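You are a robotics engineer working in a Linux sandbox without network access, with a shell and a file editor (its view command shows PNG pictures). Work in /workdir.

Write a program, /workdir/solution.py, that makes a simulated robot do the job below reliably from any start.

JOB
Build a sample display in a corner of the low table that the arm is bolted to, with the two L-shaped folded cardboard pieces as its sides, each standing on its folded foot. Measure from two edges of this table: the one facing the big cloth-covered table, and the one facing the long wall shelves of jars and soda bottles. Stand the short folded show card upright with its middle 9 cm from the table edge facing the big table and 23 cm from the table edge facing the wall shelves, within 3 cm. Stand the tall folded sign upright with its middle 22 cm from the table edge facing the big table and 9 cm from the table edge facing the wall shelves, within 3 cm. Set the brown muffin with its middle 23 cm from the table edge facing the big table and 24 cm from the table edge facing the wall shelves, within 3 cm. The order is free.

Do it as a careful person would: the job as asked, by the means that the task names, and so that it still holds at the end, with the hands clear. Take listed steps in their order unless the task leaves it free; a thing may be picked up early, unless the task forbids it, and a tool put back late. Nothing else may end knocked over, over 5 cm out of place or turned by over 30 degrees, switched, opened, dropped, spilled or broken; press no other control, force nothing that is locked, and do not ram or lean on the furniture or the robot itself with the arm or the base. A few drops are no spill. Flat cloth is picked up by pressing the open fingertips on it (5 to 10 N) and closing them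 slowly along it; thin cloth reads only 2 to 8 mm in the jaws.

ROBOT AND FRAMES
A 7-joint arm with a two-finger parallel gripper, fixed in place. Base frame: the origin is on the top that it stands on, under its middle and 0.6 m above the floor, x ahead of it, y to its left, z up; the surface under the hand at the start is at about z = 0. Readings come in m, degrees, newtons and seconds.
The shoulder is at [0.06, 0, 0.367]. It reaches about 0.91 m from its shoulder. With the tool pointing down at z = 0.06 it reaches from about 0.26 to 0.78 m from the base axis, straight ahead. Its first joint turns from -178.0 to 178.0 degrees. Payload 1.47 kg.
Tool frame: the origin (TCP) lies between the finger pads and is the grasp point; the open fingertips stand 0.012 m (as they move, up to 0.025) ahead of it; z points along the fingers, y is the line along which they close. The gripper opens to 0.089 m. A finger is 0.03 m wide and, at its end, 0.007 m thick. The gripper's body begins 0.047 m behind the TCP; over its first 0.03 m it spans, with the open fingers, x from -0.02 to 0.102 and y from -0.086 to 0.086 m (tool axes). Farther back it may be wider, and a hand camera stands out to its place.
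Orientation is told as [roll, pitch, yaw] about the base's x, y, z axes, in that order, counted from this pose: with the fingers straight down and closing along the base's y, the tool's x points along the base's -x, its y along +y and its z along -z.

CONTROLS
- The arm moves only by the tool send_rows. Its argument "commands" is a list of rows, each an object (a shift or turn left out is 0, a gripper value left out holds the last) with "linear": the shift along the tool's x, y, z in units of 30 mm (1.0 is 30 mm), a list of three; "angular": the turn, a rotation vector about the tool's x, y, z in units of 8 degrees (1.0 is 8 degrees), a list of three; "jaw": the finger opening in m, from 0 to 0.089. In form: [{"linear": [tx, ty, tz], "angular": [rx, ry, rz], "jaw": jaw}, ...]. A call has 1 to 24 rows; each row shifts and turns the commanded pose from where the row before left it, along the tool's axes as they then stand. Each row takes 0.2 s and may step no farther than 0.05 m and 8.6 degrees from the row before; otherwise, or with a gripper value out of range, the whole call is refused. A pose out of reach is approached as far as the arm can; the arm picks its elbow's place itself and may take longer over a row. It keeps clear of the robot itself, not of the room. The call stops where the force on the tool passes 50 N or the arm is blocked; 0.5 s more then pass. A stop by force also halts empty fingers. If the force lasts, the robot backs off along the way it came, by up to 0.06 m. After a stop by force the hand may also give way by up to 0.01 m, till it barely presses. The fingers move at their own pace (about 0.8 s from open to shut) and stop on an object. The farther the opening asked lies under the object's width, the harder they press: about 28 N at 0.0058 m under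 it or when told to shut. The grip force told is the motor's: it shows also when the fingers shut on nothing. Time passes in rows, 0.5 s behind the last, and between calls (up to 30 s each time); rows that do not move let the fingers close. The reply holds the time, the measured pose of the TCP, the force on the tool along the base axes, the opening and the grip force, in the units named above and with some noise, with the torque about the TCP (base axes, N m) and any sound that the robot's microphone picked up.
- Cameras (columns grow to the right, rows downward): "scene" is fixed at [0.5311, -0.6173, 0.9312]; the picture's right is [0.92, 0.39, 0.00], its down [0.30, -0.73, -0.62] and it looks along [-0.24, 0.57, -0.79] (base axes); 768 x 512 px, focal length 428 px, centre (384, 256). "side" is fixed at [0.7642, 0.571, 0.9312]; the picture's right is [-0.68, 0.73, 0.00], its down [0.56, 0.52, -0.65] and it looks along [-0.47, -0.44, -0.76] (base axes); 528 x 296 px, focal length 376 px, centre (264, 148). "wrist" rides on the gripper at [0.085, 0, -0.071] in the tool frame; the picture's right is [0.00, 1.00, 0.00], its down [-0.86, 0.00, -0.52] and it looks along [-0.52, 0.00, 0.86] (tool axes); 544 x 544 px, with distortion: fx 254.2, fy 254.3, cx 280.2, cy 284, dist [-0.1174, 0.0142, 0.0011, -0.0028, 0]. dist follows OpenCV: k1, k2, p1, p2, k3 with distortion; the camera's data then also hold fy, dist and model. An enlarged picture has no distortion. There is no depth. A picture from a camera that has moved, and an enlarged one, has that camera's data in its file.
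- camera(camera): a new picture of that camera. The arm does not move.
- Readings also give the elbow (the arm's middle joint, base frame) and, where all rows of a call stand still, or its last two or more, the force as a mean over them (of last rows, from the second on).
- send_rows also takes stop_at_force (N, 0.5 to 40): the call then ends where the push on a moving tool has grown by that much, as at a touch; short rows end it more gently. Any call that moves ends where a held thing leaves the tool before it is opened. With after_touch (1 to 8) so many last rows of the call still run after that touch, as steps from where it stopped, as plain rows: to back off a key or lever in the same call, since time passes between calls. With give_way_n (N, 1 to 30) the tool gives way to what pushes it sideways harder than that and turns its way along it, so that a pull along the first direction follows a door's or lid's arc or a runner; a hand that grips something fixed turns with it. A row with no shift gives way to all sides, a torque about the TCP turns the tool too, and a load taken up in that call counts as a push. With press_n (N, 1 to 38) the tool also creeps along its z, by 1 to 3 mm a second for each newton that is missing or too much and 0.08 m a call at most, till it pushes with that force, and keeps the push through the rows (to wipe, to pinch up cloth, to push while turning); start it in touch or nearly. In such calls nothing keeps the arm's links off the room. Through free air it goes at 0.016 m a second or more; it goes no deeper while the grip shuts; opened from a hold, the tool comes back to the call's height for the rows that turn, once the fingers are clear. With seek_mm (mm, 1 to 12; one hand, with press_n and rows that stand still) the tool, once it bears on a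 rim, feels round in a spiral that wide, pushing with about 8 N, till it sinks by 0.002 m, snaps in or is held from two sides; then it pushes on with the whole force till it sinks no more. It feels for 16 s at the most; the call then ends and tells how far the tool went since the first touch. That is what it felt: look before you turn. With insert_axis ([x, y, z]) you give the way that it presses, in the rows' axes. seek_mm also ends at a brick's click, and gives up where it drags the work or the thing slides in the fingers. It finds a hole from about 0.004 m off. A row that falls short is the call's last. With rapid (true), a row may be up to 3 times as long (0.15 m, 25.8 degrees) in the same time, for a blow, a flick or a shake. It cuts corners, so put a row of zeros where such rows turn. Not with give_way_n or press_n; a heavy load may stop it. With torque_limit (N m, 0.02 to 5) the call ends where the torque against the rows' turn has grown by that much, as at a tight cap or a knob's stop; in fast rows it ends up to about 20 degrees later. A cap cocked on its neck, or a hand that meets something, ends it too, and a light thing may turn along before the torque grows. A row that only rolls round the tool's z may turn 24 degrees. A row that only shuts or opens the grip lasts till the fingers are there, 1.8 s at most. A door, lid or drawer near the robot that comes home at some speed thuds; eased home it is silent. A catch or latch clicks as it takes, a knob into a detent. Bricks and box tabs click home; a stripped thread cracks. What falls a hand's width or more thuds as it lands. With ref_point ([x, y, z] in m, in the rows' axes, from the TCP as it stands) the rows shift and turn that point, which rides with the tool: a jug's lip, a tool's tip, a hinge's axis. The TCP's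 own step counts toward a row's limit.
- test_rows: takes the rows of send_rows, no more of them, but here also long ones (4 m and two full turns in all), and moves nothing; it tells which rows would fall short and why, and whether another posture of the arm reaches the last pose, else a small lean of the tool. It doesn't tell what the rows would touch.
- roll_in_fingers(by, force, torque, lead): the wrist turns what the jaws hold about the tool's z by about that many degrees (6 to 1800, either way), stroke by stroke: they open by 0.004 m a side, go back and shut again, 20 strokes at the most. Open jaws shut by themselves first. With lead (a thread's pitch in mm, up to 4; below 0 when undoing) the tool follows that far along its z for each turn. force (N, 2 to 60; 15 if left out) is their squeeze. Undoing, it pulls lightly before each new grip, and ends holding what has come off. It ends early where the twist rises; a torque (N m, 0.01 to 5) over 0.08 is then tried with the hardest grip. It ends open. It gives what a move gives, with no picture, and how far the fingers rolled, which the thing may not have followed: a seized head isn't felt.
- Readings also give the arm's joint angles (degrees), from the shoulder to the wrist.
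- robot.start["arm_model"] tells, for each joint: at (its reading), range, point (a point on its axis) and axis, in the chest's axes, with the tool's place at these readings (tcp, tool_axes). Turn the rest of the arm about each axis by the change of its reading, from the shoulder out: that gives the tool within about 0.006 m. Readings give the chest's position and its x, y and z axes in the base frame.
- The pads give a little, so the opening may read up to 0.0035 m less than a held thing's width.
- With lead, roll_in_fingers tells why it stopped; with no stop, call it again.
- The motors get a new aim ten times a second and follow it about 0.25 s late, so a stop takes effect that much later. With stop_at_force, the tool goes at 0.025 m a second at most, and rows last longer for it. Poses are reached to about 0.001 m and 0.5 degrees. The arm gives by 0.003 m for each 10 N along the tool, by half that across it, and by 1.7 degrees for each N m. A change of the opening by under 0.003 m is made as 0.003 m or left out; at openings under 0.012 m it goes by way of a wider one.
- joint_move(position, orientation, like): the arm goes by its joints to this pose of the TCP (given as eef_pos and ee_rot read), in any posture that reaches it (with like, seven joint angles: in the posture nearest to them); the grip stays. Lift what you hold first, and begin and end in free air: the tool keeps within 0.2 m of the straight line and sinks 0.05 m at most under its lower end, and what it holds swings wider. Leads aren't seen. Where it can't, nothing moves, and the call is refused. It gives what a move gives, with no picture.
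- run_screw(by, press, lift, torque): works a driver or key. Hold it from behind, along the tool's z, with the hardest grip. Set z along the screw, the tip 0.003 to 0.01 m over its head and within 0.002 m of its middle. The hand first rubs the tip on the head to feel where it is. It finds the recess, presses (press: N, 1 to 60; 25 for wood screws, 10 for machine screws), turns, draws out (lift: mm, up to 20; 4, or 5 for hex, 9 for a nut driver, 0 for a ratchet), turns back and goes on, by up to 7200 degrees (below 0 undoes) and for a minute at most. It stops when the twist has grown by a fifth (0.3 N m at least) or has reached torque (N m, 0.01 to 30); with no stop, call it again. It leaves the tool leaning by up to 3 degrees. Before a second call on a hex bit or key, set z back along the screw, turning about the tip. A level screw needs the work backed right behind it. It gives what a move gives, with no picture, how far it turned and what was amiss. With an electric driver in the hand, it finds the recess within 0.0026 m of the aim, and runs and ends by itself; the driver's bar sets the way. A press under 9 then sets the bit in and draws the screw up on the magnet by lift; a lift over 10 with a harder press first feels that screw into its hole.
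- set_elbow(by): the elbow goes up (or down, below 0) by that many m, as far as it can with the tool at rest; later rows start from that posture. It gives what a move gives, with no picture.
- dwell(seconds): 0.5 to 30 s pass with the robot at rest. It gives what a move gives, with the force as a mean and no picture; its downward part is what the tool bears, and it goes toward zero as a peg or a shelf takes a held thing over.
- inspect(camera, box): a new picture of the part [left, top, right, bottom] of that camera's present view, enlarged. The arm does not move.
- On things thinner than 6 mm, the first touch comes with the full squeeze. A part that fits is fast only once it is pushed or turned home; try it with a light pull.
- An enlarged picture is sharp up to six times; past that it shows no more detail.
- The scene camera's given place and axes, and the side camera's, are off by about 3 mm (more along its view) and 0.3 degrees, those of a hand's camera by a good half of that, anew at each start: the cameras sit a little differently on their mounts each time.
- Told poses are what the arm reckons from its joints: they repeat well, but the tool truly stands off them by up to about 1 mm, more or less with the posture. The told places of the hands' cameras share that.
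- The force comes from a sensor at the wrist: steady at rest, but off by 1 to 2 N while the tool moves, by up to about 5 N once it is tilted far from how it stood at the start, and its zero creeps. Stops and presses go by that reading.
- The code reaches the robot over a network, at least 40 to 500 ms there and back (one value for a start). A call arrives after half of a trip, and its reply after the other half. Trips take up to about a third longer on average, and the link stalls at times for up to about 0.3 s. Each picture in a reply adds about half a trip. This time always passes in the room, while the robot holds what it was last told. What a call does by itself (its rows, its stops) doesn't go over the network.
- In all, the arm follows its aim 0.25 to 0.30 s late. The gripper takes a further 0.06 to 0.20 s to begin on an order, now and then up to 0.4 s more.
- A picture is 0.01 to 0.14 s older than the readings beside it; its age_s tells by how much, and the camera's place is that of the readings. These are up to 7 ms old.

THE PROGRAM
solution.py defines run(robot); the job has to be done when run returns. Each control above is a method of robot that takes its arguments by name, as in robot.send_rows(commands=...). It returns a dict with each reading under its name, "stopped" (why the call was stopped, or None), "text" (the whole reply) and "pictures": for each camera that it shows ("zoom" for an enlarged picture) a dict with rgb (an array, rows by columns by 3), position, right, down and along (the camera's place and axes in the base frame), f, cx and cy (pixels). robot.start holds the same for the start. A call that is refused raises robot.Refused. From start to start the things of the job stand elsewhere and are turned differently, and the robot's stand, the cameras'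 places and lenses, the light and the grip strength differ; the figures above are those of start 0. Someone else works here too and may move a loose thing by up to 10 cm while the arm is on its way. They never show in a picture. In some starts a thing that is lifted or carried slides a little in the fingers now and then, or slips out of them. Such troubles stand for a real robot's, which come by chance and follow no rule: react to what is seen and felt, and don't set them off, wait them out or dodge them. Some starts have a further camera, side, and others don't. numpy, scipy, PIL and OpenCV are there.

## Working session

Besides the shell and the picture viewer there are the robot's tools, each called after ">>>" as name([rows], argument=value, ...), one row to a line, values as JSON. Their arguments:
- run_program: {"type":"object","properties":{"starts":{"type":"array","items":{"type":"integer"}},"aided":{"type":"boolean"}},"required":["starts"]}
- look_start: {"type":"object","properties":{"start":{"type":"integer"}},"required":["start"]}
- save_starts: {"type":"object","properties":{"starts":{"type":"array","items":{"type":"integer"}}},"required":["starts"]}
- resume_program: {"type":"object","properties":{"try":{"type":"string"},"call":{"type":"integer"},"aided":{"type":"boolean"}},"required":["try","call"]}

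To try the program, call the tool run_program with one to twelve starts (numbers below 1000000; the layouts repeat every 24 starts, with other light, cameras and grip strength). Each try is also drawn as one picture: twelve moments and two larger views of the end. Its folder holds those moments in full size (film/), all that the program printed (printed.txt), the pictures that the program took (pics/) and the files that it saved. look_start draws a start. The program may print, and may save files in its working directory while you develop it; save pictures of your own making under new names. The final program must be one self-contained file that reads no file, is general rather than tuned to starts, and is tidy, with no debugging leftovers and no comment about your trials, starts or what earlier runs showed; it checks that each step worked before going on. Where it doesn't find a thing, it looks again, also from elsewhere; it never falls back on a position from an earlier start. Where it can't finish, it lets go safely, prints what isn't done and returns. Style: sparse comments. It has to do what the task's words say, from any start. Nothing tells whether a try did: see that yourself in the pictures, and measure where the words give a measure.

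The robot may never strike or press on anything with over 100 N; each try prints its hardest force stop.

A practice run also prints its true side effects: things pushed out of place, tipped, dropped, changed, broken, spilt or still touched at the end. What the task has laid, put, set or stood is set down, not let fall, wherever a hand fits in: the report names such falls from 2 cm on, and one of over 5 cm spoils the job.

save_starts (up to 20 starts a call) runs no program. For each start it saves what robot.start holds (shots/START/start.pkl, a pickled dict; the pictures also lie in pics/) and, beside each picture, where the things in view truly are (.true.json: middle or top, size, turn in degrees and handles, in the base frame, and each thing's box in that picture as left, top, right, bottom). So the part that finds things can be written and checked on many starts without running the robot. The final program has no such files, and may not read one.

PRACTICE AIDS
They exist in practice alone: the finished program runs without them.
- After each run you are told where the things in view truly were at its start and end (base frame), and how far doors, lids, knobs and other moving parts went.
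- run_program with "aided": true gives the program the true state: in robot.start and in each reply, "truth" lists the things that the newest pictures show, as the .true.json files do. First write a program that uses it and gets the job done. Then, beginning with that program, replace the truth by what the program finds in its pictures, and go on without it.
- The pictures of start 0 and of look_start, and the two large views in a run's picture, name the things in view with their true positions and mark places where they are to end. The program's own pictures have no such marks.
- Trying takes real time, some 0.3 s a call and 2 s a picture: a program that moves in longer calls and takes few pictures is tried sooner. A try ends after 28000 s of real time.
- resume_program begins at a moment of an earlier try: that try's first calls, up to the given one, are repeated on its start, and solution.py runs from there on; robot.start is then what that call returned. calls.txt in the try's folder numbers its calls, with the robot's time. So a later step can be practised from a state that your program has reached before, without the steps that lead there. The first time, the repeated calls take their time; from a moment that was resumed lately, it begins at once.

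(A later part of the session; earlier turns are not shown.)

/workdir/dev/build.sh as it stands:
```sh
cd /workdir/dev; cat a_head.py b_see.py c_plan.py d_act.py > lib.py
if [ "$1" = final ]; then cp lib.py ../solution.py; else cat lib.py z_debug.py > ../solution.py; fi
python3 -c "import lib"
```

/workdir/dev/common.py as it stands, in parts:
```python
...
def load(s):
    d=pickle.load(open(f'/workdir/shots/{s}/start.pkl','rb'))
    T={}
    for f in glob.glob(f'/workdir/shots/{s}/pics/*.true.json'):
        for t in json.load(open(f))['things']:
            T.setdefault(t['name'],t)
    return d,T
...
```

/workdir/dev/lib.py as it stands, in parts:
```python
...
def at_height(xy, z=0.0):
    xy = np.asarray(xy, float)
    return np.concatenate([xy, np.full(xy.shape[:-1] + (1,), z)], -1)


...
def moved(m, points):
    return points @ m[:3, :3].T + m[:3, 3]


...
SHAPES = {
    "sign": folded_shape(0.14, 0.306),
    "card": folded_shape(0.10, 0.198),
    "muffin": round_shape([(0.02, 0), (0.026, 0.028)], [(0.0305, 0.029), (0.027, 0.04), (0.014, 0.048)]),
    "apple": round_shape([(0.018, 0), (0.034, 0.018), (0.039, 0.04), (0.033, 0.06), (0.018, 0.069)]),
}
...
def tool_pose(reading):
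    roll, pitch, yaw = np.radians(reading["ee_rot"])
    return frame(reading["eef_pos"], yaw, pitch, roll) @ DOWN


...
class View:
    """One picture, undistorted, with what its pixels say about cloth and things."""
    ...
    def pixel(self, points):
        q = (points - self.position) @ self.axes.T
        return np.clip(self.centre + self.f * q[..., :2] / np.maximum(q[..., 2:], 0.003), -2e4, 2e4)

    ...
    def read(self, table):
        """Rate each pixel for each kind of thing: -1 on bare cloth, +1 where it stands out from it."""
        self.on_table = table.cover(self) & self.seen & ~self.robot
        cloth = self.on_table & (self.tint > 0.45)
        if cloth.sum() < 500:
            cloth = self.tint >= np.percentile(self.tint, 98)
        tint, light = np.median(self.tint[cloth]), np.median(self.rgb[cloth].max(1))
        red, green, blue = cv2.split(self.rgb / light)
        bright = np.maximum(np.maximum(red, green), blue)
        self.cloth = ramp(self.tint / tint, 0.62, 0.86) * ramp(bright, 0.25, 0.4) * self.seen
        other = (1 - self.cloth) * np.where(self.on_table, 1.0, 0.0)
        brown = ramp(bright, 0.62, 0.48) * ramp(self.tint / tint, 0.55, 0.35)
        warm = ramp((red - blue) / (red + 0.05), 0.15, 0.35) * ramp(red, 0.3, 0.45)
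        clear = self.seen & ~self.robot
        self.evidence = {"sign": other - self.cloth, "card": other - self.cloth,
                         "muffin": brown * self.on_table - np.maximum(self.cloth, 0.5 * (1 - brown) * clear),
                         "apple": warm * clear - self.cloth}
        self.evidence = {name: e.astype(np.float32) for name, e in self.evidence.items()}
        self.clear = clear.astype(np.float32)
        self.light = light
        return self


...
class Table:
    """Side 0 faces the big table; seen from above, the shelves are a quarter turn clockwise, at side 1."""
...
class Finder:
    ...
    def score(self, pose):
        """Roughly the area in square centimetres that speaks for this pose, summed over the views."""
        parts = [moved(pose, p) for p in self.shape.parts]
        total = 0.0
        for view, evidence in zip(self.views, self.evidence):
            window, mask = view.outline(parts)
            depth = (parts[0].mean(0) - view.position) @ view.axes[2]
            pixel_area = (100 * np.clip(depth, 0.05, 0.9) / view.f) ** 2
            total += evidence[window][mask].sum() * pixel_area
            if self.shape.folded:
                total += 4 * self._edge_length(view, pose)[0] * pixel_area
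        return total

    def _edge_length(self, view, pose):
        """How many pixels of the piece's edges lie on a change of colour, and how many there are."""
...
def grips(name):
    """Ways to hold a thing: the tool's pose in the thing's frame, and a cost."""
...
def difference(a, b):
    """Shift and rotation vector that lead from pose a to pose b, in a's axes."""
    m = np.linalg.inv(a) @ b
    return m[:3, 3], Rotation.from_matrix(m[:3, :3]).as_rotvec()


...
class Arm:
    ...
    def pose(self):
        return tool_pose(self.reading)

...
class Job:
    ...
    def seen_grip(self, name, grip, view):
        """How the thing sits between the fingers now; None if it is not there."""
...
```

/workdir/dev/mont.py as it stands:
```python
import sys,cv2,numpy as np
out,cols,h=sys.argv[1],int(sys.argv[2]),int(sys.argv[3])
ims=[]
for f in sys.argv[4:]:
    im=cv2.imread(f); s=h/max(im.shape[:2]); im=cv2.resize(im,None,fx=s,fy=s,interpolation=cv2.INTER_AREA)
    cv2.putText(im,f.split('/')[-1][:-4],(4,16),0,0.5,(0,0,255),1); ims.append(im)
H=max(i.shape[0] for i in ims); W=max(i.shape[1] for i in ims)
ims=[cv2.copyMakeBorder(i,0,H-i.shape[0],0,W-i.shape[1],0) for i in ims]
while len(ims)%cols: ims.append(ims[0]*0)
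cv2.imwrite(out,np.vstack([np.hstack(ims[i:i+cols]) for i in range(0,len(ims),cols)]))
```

>>> run_program(starts=[17], aided=true)

```text
start 17: the program ran to its end; ended at 798 s after 496 calls; force stops 0; side effects: muffin was dropped, not set down; muffin was let fall 7 cm into its place; picture: runs/006_start17/film.png
truly, at the start (base frame, m): bread show card middle [0.109, -0.21, 0.099], turned -104.0 degrees; low side table top [0.26, -0.22, 0.0], turned 180.0 degrees; class sign middle [0.431, -0.147, 0.153], turned 180.0 degrees; muffin middle [0.176, -0.059, 0.025], turned 106.0 degrees; napkin dispenser middle [0.896, 0.1, 0.244], turned 175.0 degrees
truly, at the end (base frame, m): bread show card middle [0.109, -0.21, 0.099], turned -104.0 degrees; low side table top [0.26, -0.22, 0.0], turned 180.0 degrees; class sign middle [0.408, -0.497, 0.153], turned 179.0 degrees; muffin middle [0.186, 0.03, 0.024]
the sign slid in the fingers or the arm was stopped; looking again
the muffin is no longer where it was; looking again
the muffin slid in the fingers or the arm was stopped; looking again
the muffin slid in the fingers or the arm was stopped; looking again
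the muffin slid in the fingers or the arm was stopped; looking again
the muffin slid in the fingers or the arm was stopped; looking again
the muffin slid in the fingers or the arm was stopped; looking again
the muffin slid in the fingers or the arm was stopped; looking again
the muffin slid in the fingers or the arm was stopped; looking again
the muffin slid in the fingers or the arm was stopped; looking again
the muffin slid in the fingers or the arm was stopped; looking again
the muffin slid in the fingers or the arm was stopped; looking again
the muffin slid in the fingers or the arm was stopped; looking again
the muffin slid in the fingers or the arm was stopped; looking again
Done: the tall sign stands 22.1 cm from the big table's side and 8.7 cm from the shelves' side.
Not done: the short show card stands 51.9 cm from the big table's side and 37.0 cm from the shelves' side.
Not done: the muffin stands 44.5 cm from the big table's side and 61.3 cm from the shelves' side.
```

```bash
cd /workdir/runs/006_start17; grep -v " camera " log.txt | sed "s/np.float64//g; s/ F / F/; s/, /,/g" | cut -c1-260 | awk 'NR>=4 && NR<=48' 
```

```text
5 joint 0   t 10.5 [0.342,-0.312,0.5] [0.0,-0.1,132.3] F[0.1,-0.4,0.4] w 0.0887 g 0.1 q [-47,-10,0,99,0,91,0]  
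7 joint 0   t 13.3 [0.136,-0.413,0.5] [0.1,0.0,100.2] F[0.3,-0.2,0.0] w 0.0887 g 0.0 q [-79,-10,-1,99,0,91,0]  
  > survey ({'sign': ([0.43,-0.146,180.0],([0.431,-0.147,0.153],180.0,0,[0.0,0.307])),'card': ([0.109,-0.208,-105.157],([0.109,-0.21,0.099],-104.0,0,[0.0,0.198])),'muffin': ([0.174,-0.058,0.0],([0.176,-0.059,0.025],106.0,0,[0.0,0.05])),'apple': ([0.0,-0.328,0.
11 joint 0   t 21.8 [0.411,-0.174,0.48] [-10.6,14.9,177.2] F[0.3,-0.7,0.4] w 0.0887 g 0.1 q [-24,-23,-10,118,13,78,-34]  
12 test {'stopped': None,'text': 'every row is in reach','every row is in reach': '','pictures': {}}
  > next_move ('sign',(3.5),'tilt',15,[[0.43,-0.15,3.14],[0.41,-0.49,3.14]])
13 send_ 1 0.055  t 24.2 [0.412,-0.173,0.48] [-10.5,14.9,177.3] F[0.5,-0.6,0.3] w 0.0547 g 0.1 q [-24,-23,-10,118,13,78,-33]  
16 send_ 7   t 27.3 [0.411,-0.174,0.36] [-10.6,14.9,177.3] F[-0.2,-0.4,0.0] w 0.0547 g 0.1 q [-23,-22,-11,136,15,59,-38]  
17 send_ 4   t 28.9 [0.412,-0.173,0.345] [-10.6,14.9,177.3] F[0.1,-0.9,0.1] w 0.0547 g 0.2 q [-23,-22,-11,138,15,57,-39]  
  > sight ('sign',[-0.0007,0.0015,0.0],[0.429,-0.144,180.0],([0.431,-0.147,0.153],180.0,0,[0.0,0.307]))
19 send_ 4   t 31.0 [0.411,-0.172,0.346] [-10.6,14.9,177.3] F[-0.1,-0.4,0.1] w 0.0547 g 0.0 q [-23,-22,-11,138,15,57,-39]  
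20 send_ 17  5 t 35.2 [0.429,-0.16,0.279] [-10.6,14.9,177.3] F[0.1,-0.3,0.6] w 0.0547 g 0.0 q [-20,-15,-10,144,20,44,-42]  
  > sight ('sign',[0.0007,-0.0008,-0.0225],[0.43,-0.145,178.711],([0.431,-0.147,0.153],180.0,0,[0.0,0.307]))
22 send_ 1 0.016  t 37.1 [0.429,-0.16,0.279] [-10.5,14.8,177.3] F[0.4,0.0,-0.1] w 0.016 g 0.0 q [-20,-15,-10,144,19,44,-42]  
23 send_ 1 0.0  t 38.5 [0.429,-0.16,0.279] [-10.3,14.8,177.3] F[0.2,-0.2,-0.1] w 0.0029 g 25.1 q [-20,-15,-10,144,19,44,-42]  
24 send_ 4   t 40.2 [0.429,-0.16,0.295] [-10.4,14.8,177.3] F[0.2,-0.1,-0.7] w 0.0029 g 25.1 q [-20,-16,-10,142,18,47,-40]  
  > seen_grip ([0.0,-0.0,-0.0157],[-0.0,0.6,0.0],[0.4303,-0.142,0.0006],([0.431,-0.146,0.169],180.0,0,[0.016,0.323]))
26 send_ 5   t 42.5 [0.426,-0.16,0.303] [-10.7,15.2,177.2] F[0.1,-0.5,-0.7] w 0.0029 g 25.3 q [-20,-18,-10,142,18,48,-40]  
27 send_ 10  3 t 45.3 [0.426,-0.16,0.287] [-10.2,15.5,177.4] F[0.0,-0.1,-0.8] w 0.0029 g 25.1 q [-20,-17,-10,144,19,45,-42]  
28 send_ 1 0.055  t 46.9 [0.426,-0.16,0.287] [-10.2,15.5,177.4] F[-0.2,0.1,0.0] w 0.0553 g 0.0 q [-20,-17,-10,144,19,45,-41]  
29 send_ 7   t 49.1 [0.407,-0.172,0.354] [-10.2,15.5,177.4] F[0.2,-0.4,0.2] w 0.0553 g 0.0 q [-22,-24,-11,138,14,57,-39]  
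30 send_ 7   t 51.3 [0.407,-0.171,0.481] [-10.1,15.5,177.3] F[0.6,-0.3,0.0] w 0.0553 g 0.0 q [-22,-25,-11,119,12,77,-33]  
31 joint 0   t 52.9 [0.464,-0.116,0.5] [0.0,0.3,164.2] F[0.2,0.0,0.3] w 0.0553 g 0.0 q [-20,-10,3,99,1,90,-1]  
33 joint 0   t 55.1 [0.341,-0.312,0.5] [-0.3,0.0,131.8] F[0.3,-0.7,-0.1] w 0.0553 g 0.1 q [-46,-10,-2,99,0,91,0]  
35 joint 0   t 57.9 [0.133,-0.413,0.5] [0.1,0.1,100.1] F[0.1,-0.2,0.0] w 0.0553 g 0.0 q [-76,-10,-3,99,-1,91,0]  
  > survey ({'sign': ([0.43,-0.148,180.0],([0.431,-0.149,0.153],180.0,0,[0.0,0.307])),'card': ([0.109,-0.208,-104.297],([0.109,-0.21,0.099],-104.0,0,[0.0,0.198])),'muffin': ([0.174,-0.057,0.0],([0.176,-0.059,0.025],106.0,0,[0.0,0.05])),'apple': ([0.0,-0.328,0.
39 joint 0   t 66.2 [0.412,-0.176,0.48] [-10.6,14.7,177.2] F[0.0,-0.3,0.3] w 0.0553 g 0.0 q [-23,-23,-10,117,13,78,-34]  
40 test {'stopped': None,'text': 'every row is in reach','every row is in reach': '','pictures': {}}
  > next_move ('sign',(3.5),'tilt',15,[[0.43,-0.15,3.14],[0.41,-0.49,3.14]])
41 send_ 1 0.055  t 68.2 [0.412,-0.176,0.48] [-10.6,14.7,177.2] F[0.3,-0.6,0.3] w 0.0553 g 0.1 q [-23,-23,-10,117,13,78,-34]  
44 send_ 7   t 71.4 [0.412,-0.175,0.359] [-10.3,14.9,177.4] F[0.2,-0.5,0.2] w 0.0553 g 0.0 q [-23,-22,-11,136,14,59,-39]  
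45 send_ 4   t 73.0 [0.412,-0.175,0.346] [-10.4,14.9,177.4] F[0.6,0.2,-0.3] w 0.0553 g 0.1 q [-22,-22,-11,138,15,57,-39]  
  > sight ('sign',[0.0007,0.0008,0.0],[0.431,-0.147,180.0],([0.431,-0.149,0.153],180.0,0,[0.0,0.307]))
47 send_ 4   t 75.1 [0.413,-0.175,0.346] [-10.3,14.9,177.4] F[0.6,0.2,-0.2] w 0.0553 g 0.0 q [-22,-21,-11,138,15,57,-39]  
48 send_ 17  5 t 79.2 [0.43,-0.163,0.28] [-10.4,14.9,177.4] F[-0.2,-0.9,0.1] w 0.0553 g 0.1 q [-20,-14,-11,143,19,44,-42]  
  > sight ('sign',[-0.0007,0.0,-6.2607],[0.43,-0.147,-178.711],([0.431,-0.149,0.153],180.0,0,[0.0,0.307]))
50 send_ 1 0.016  t 81.4 [0.431,-0.163,0.28] [-10.3,14.9,177.4] F[0.2,-1.0,0.3] w 0.0163 g 0.1 q [-20,-14,-11,143,19,44,-42]  
51 send_ 1 0.0  t 82.8 [0.431,-0.163,0.28] [-10.4,14.9,177.4] F[0.4,-0.9,0.0] w 0.0029 g 25.3 q [-20,-14,-11,143,19,44,-42]  
52 send_ 4   t 84.3 [0.43,-0.163,0.294] [-10.3,14.9,177.4] F[0.2,-0.4,-0.4] w 0.0029 g 24.6 q [-20,-16,-10,142,18,47,-41]  
  > seen_grip ([-0.0,-0.0,0.0015],[0.0,0.0,0.0],[0.4307,-0.148,0.0163],([0.431,-0.148,0.168],180.0,0,[0.014,0.321]))
54 send_ 11   t 87.8 [0.423,-0.28,0.293] [-10.3,14.9,177.4] F[0.3,-0.4,-0.9] w 0.0029 g 24.9 q [-24,-3,-20,128,21,53,-56]  
  > seen_grip ([-0.0,-0.0,-0.0038],[0.0,0.3,0.0],[0.4225,-0.2643,0.0115],([0.423,-0.265,0.167],180.0,0,[0.013,0.32]))
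56 send_ 11   t 91.3 [0.413,-0.399,0.297] [-10.3,14.9,177.4] F[0.6,-0.2,-1.3] w 0.0029 g 24.8 q [-32,14,-25,107,27,63,-69]  
  > seen_grip ([0.0,-0.0,-0.006],[0.0,0.3,-0.0],[0.413,-0.3823,0.0096],([0.414,-0.384,0.17],180.0,0,[0.017,0.324]))
58 send_ 10   t 94.6 [0.404,-0.507,0.302] [-10.6,15.3,176.9] F[0.3,-0.6,-0.9] w 0.0029 g 25.0 q [-45,32,-25,80,32,75,-74]  
```

```bash
cd /workdir/runs/006_start17; cat > /workdir/dev/lg.sh <<'E'
grep -v " camera " $1 | grep -v "> survey" | sed "s/np.float64//g; s/ F / F/; s/, /,/g; s/: the force on the tool changed.*//; s/  */ /g" | cut -c1-${2:-200}
E
sh /workdir/dev/lg.sh log.txt | awk '/next_move \(.muffin/{c++} c==2' | head -32; sh /workdir/dev/lg.sh log.txt | grep -A1 "TROUBLE\|seen_grip" | grep -v "^--" | grep seen_ | tail -13 | cut -c1-170
```

```text
 > next_move ('muffin',(3.7),'tilt',-24,[[0.21,0.03,3.32],[0.4,-0.34,3.31]])
95 send_ 1 0.084 t 151.1 [0.294,0.05,0.48] [-0.2,-24.0,-169.7] F[0.3,-0.3,-0.1] w 0.0844 g 0.0 q [15,-24,-3,114,0,114,3] 
98 send_ 7 t 154.3 [0.295,0.05,0.36] [-0.2,-24.0,-169.7] F[0.1,-0.9,0.1] w 0.0844 g 0.1 q [15,-25,-3,134,0,95,2] 
100 send_ 13 t 158.1 [0.235,0.036,0.099] [0.0,-23.9,-169.8] F[0.0,-0.1,0.0] w 0.0844 g 0.0 q [14,-3,-3,166,0,40,1] 
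 > sight ('muffin',[0.0,-0.0008,0.0],[0.207,0.031,0.0],([0.208,0.03,0.025],105.0,0,[0.0,0.05]))
102 send_ 4 t 160.2 [0.236,0.036,0.099] [0.0,-23.8,-169.8] F[-0.1,-0.6,0.6] w 0.0844 g 0.2 q [14,-3,-3,166,0,40,1] 
103 send_ 17 5 t 164.4 [0.208,0.031,0.035] [-0.1,-23.9,-169.8] F[0.1,-0.5,0.4] w 0.0844 g 0.2 q [14,14,-2,169,4,21,-2] 
 > sight ('muffin',[0.0,0.0,0.0],[0.207,0.031,0.0],([0.208,0.03,0.025],105.0,0,[0.0,0.05]))
105 send_ 1 0.063 t 166.2 [0.208,0.031,0.035] [-0.1,-23.8,-169.7] F[-0.1,-0.4,0.5] w 0.0633 g 0.1 q [14,14,-2,169,4,21,-2] 
106 send_ 1 0.0598 t 167.8 [0.208,0.031,0.035] [-0.1,-23.9,-169.8] F[0.0,-0.4,0.4] w 0.0593 g 0.0 q [14,14,-2,169,4,21,-2] 
107 send_ 1 0.0566 t 173.6 [0.208,0.031,0.035] [-0.1,-23.9,-169.8] F[0.3,-0.5,0.5] w 0.0564 g 0.8 q [14,14,-2,169,4,21,-2] 
108 send_ 1 0.053399999999999996 t 174.8 [0.208,0.031,0.035] [-0.1,-23.8,-169.8] F[0.1,-0.5,1.1] w 0.0528 g 0.9 q [14,14,-2,169,4,21,-2] 
109 send_ 1 0.050199999999999995 t 175.9 [0.208,0.031,0.036] [-0.1,-23.8,-169.8] F[0.1,-0.3,1.1] w 0.0503 g 1.1 q [14,14,-2,169,4,21,-2] 
110 send_ 1 0.04699999999999999 t 177.1 [0.208,0.031,0.036] [0.0,-23.8,-169.8] F[0.1,-0.4,1.2] w 0.0471 g 2.5 q [14,14,-2,169,4,21,-2] 
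111 send_ 1 0.04379999999999999 t 178.3 [0.208,0.031,0.036] [0.0,-23.8,-169.8] F[-0.1,-0.3,1.4] w 0.0445 g 3.0 q [14,14,-2,169,4,21,-2] 
112 send_ 4 t 179.9 [0.207,0.031,0.051] [0.0,-23.8,-169.7] F[0.1,-0.5,-0.4] w 0.0445 g 2.5 q [14,9,-2,170,3,25,-1] 
 > seen_grip ([0.048,0.0,-0.0975],[-0.0,-0.0,0.0],[0.1255,0.0162,-0.0542],([0.206,0.031,0.037],None,None,None))
114 send_ 11 t 183.4 [0.207,0.031,0.114] [0.0,-23.8,-169.8] F[-0.1,-0.2,-0.4] w 0.0445 g 3.1 q [14,-12,-3,172,0,44,1] 
115 send_ 8 3 t 185.8 [0.208,0.031,0.104] [0.0,-23.8,-169.8] F[0.2,-0.7,0.3] w 0.0445 g 2.6 q [14,-9,-3,172,0,41,1] 
116 send_ 1 0.084 t 187.4 [0.208,0.031,0.104] [0.0,-23.8,-169.8] F[0.3,-0.8,0.7] w 0.0844 g 0.0 q [14,-9,-3,172,0,41,1] 
117 send_ 7 t 189.7 [0.236,0.036,0.167] [0.0,-23.8,-169.8] F[0.3,-0.6,0.7] w 0.0844 g 0.0 q [13,-20,-2,165,0,59,1] 
118 send_ 12 t 192.9 [0.295,0.048,0.481] [0.1,-23.8,-169.9] F[0.5,-0.3,0.4] w 0.0844 g 0.0 q [14,-24,-2,113,0,114,2] 
119 joint 0 t 195.3 [0.464,-0.115,0.5] [0.1,0.1,164.2] F[-0.1,-0.3,0.3] w 0.0844 g 0.1 q [-15,-10,-1,99,0,91,0] 
121 joint 0 t 197.4 [0.34,-0.312,0.5] [-0.2,-0.1,131.9] F[0.1,-0.6,1.0] w 0.0844 g 0.0 q [-42,-10,-5,99,-1,91,1] 
123 joint 0 t 200.2 [0.134,-0.413,0.5] [-0.2,-0.1,100.0] F[-0.1,-0.1,0.2] w 0.0844 g 0.1 q [-79,-10,-1,99,0,91,0] 
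127 joint 0 t 208.7 [0.295,0.049,0.48] [0.0,-23.9,-169.8] F[0.2,-0.5,0.5] w 0.0844 g 0.1 q [15,-24,-3,114,0,114,2] 
128 test {'stopped': None,'text': 'every row is in reach','every row is in reach': '','pictures': {}}
 > seen_grip ([-0.0,-0.0,-0.0037],[0.0,0.3,0.0],[0.4055,-0.4891,0.011],([0.405,-0.493,0.175],179.0,0,[0.021,0.329]))
 > seen_grip ([0.048,0.0,-0.0975],[-0.0,-0.0,0.0],[0.1255,0.0162,-0.0542],([0.206,0.031,0.037],None,None,None))
 > seen_grip ([0.0445,-0.0,-0.0955],[-0.0,-0.0,-0.0],[0.1259,0.0153,-0.0535],([0.204,0.028,0.036],None,None,None))
 > seen_grip ([0.0505,0.0,-0.101],[0.0,0.0,0.0],[0.118,0.0149,-0.0559],([0.202,0.029,0.037],None,None,None))
 > seen_grip ([0.049,0.0,-0.1015],[-0.0,-0.0,-0.0],[0.1146,0.0129,-0.0568],([0.199,0.028,0.037],None,None,None))
 > seen_grip ([0.047,-0.0,-0.0985],[0.0,-0.0,0.0],[0.1153,0.0157,-0.0559],([0.196,0.03,0.036],None,None,None))
 > seen_grip ([0.0555,-0.0,-0.111],[-0.0,0.0,-0.0],[0.1011,0.0112,-0.0631],([0.194,0.027,0.037],None,None,None))
 > seen_grip ([0.0475,0.0,-0.1025],[0.0,0.0,0.0],[0.1096,0.0148,-0.0583],([0.193,0.029,0.037],None,None,None))
 > seen_grip ([0.0465,-0.0,-0.096],[0.0,-0.0,0.0],[0.1144,0.0183,-0.0539],([0.194,0.032,0.036],None,None,None))
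 > seen_grip ([0.049,0.0,-0.103],[0.0,-0.0,0.0],[0.1095,0.0194,-0.0588],([0.194,0.034,0.037],None,None,None))
 > seen_grip ([0.047,0.0,-0.102],[-0.0,0.0,-0.0],[0.1089,0.0198,-0.0591],([0.192,0.034,0.036],None,None,None))
 > seen_grip ([0.0495,0.0,-0.1155],[-0.0,-0.0,-0.0],[0.0872,0.0346,-0.056],([0.19,0.034,0.037],None,None,None))
 > seen_grip ([0.051,0.0,-0.117],[0.0,-0.0,0.0],[0.0827,0.0333,-0.0566],([0.188,0.033,0.036],None,None,None))
```

```bash
cd /workdir/dev; python3 - <<'E'
s=open('b_see.py').read()
s=s.replace('''            depth = (parts[0].mean(0) - view.position) @ view.axes[2]
            pixel_area = (100 * np.clip(depth, 0.05, 0.9) / view.f) ** 2
            total += evidence[window][mask].sum() * pixel_area
            if self.shape.folded:
                total += 4 * self._edge_length(view, pose)[0] * pixel_area
''','''            edges = self._edge_length(view, pose)[0] if self.shape.folded else 0.0
            total += (evidence[window][mask].sum() + 4 * edges) * view.weight
''').replace('''        self.light = light
''','''        self.light = light
        self.weight = (100 * np.clip(np.linalg.norm(self.position - at_height(table.centre)), 0.4, 0.85) / self.f) ** 2
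''')
open('b_see.py','w').write(s)
E
sh build.sh; python3 t_see.py | cut -c1-150 | head -12; cat > runlib.py <<'E'
from lib import *; import pickle,glob,re
N={'sign':'class sign','card':'bread show card','muffin':'muffin','apple':'apple'}
def views(run):
    pk=sorted(glob.glob(f'{run}/v*.pkl')); im=[f for f in sorted(glob.glob(f'{run}/pics/*.png')) if '/000_' not in f]
    assert len(pk)==len(im),(len(pk),len(im))
    return {int(p[-7:-4]):(p,i) for p,i in zip(pk,im)}
def get(run,n,V=None):
    p,i=(V or views(run))[n]; cam,pic,rd,tr=pickle.load(open(p,'rb')); pic['rgb']=cv2.imread(i)[:,:,::-1]
    tab=Table(*pickle.load(open(f'{run}/table.pkl','rb')))
    return View(cam,pic,rd).read(tab),rd,{t['name']:t for t in tr or []},tab
def draw(v,poses,ev=None):
    im=np.ascontiguousarray(v.rgb.astype(np.uint8)); im[v.robot|~v.seen]=im[v.robot|~v.seen]*.7
    if ev: im=np.ascontiguousarray(np.repeat((v.evidence[ev]*127+128).astype(np.uint8)[...,None],3,2))
    for n,p in poses.items():
        for part in SHAPES[n].parts: cv2.polylines(im,[cv2.convexHull(v.pixel(moved(p,part)).astype(np.int32))],True,(255,0,0),1)
    return im[:,:,::-1]
E
cat > t_hand.py <<'E'
from runlib import *
run='../runs/006_start17'; V=views(run)
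class F: pass
k=0
for n,name,g in [(25,'sign',2),(53,'sign',2),(55,'sign',2),(57,'sign',2),(59,'sign',2),(113,'muffin',2),(146,'muffin',2),(179,'muffin',2)]:
    if n not in V: n=min(V,key=lambda m:abs(m-n)); 
    v,rd,T,tab=get(run,n,V); j=F(); j.arm=F(); j.arm.pose=tool_pose(rd); j.poses={}
    grip=grips(name)[g][0]; G=Job.seen_grip(j,name,grip,v); P=j.arm.pose@np.linalg.inv(G)
    print(n,name,np.round(difference(grip,G)[0],4),np.degrees(difference(grip,G)[1]).round(1),moved(P,np.array([0,0,SHAPES[name].height/2])).round(4),T[N[name]]['centre'])
    if n in(25,113): cv2.imwrite(f'o_{k}.png',draw(v,{name:P})); cv2.imwrite(f'o_{k+1}.png',draw(v,{name:P},name)); k+=2
E
python3 t_hand.py; python3 mont.py m.png 4 450 o_[0-3].png
```

```text
0   tab -1 1 0.0 g 1.5 | si 1.2 0.2 (0.41 0.00) ca 2.4 1.1 (0.83 0.03) mu 1.2 (0.92 0.04) ap - (0.86 0.00) 3.5s
1   tab -1 1 0.0 g 1.5 | si 0.5 -0.7 (0.67 0.00) ca 2.5 -0.5 (0.82 0.04) mu 3.0 (0.82 0.02) ap - (0.83 0.01) 3.9s
10  tab 2 -2 0.0 g 2.8 | si 2.2 -1.7 (0.72 0.02) ca 1.0 1.4 (0.81 0.03) mu 1.4 (0.88 0.05) ap - (0.90 0.00) 3.1s
14  tab -1 -1 0.0 g 1.4 | si 1.1 -0.2 (0.78 0.01) ca 3.4 1.3 (0.85 0.04) mu 1.1 (0.80 0.04) ap 3.1 (0.82 0.01) 3.4s
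17  tab -1 1 0.0 g 1.4 | si 1.0 0.0 (0.88 0.00) ca 2.0 -0.3 (0.75 0.02) mu 2.8 (0.80 0.01) ap - (0.88 0.00) 3.5s
19  tab 4 -2 -0.2 g 2.3 | si 0.0 -0.9 (0.88 0.01) ca 2.2 0.9 (0.55 0.04) mu 1.4 (0.84 0.02) ap - (0.85 0.00) 3.4s
21  tab 2 2 0.0 g 2.8 | si 1.0 0.0 (0.51 0.00) ca 1.0 -1.5 (0.87 0.05) mu 2.2 (0.78 0.02) ap - (0.86 0.01) 3.2s
22  tab -2 2 0.2 g 0.4 | si 4.0 -0.7 (0.48 0.00) ca 1.3 1.2 (0.74 0.01) mu 2.0 (0.88 0.01) ap - (0.82 0.00) 3.3s
23  tab -2 3 0.0 g 3.6 | si 2.2 0.9 (0.61 0.00) ca 2.2 0.0 (0.84 0.06) mu 2.2 (0.84 0.03) ap 5.4 (0.87 0.00) 3.0s
7   tab -1 -0 0.3 g 1.9 | si 1.0 -0.6 (0.41 0.02) ca 2.2 -0.7 (0.88 0.08) mu 3.0 (0.82 0.13) ap - (0.86 0.07) 3.0s
8   tab 0 0 0.2 g 2.4 | si 2.1 0.2 (0.61 0.01) ca 1.9 -1.0 (0.86 0.03) mu 0.3 (0.86 0.05) ap - (0.83 0.01) 3.1s
9   tab 2 3 0.0 g 3.6 | si 1.4 -0.6 (0.57 0.00) ca 1.4 0.7 (0.87 0.08) mu 1.0 (0.82 0.03) ap - (0.87 0.00) 3.2s
25 sign [-0.     -0.     -0.0038] [-0.  0.  0.] [ 0.4301 -0.1442  0.165 ] [0.431, -0.146, 0.169]
53 sign [-0.    -0.     0.003] [0. 0. 0.] [ 0.43   -0.1481  0.1707] [0.431, -0.148, 0.168]
55 sign [0.     0.     0.0053] [-0.  -0.3 -0. ] [ 0.4222 -0.2654  0.1717] [0.423, -0.265, 0.167]
57 sign [-0.    -0.     0.003] [0. 0. 0.] [ 0.4126 -0.384   0.1733] [0.414, -0.384, 0.17]
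59 sign [-0.    -0.     0.003] [0. 0. 0.] [ 0.4043 -0.4923  0.1783] [0.405, -0.493, 0.175]
113 muffin [ 0.0005 -0.     -0.0065] [-0. -0.  0.] [0.2043 0.0306 0.0339] [0.206, 0.031, 0.037]
147 muffin [-0.004  0.    -0.001] [-0. -0. -0.] [0.2073 0.0293 0.0372] [0.204, 0.028, 0.036]
180 muffin [ 0.0005 -0.     -0.0065] [0. 0. 0.] [0.2009 0.0292 0.0341] [0.202, 0.029, 0.037]
```

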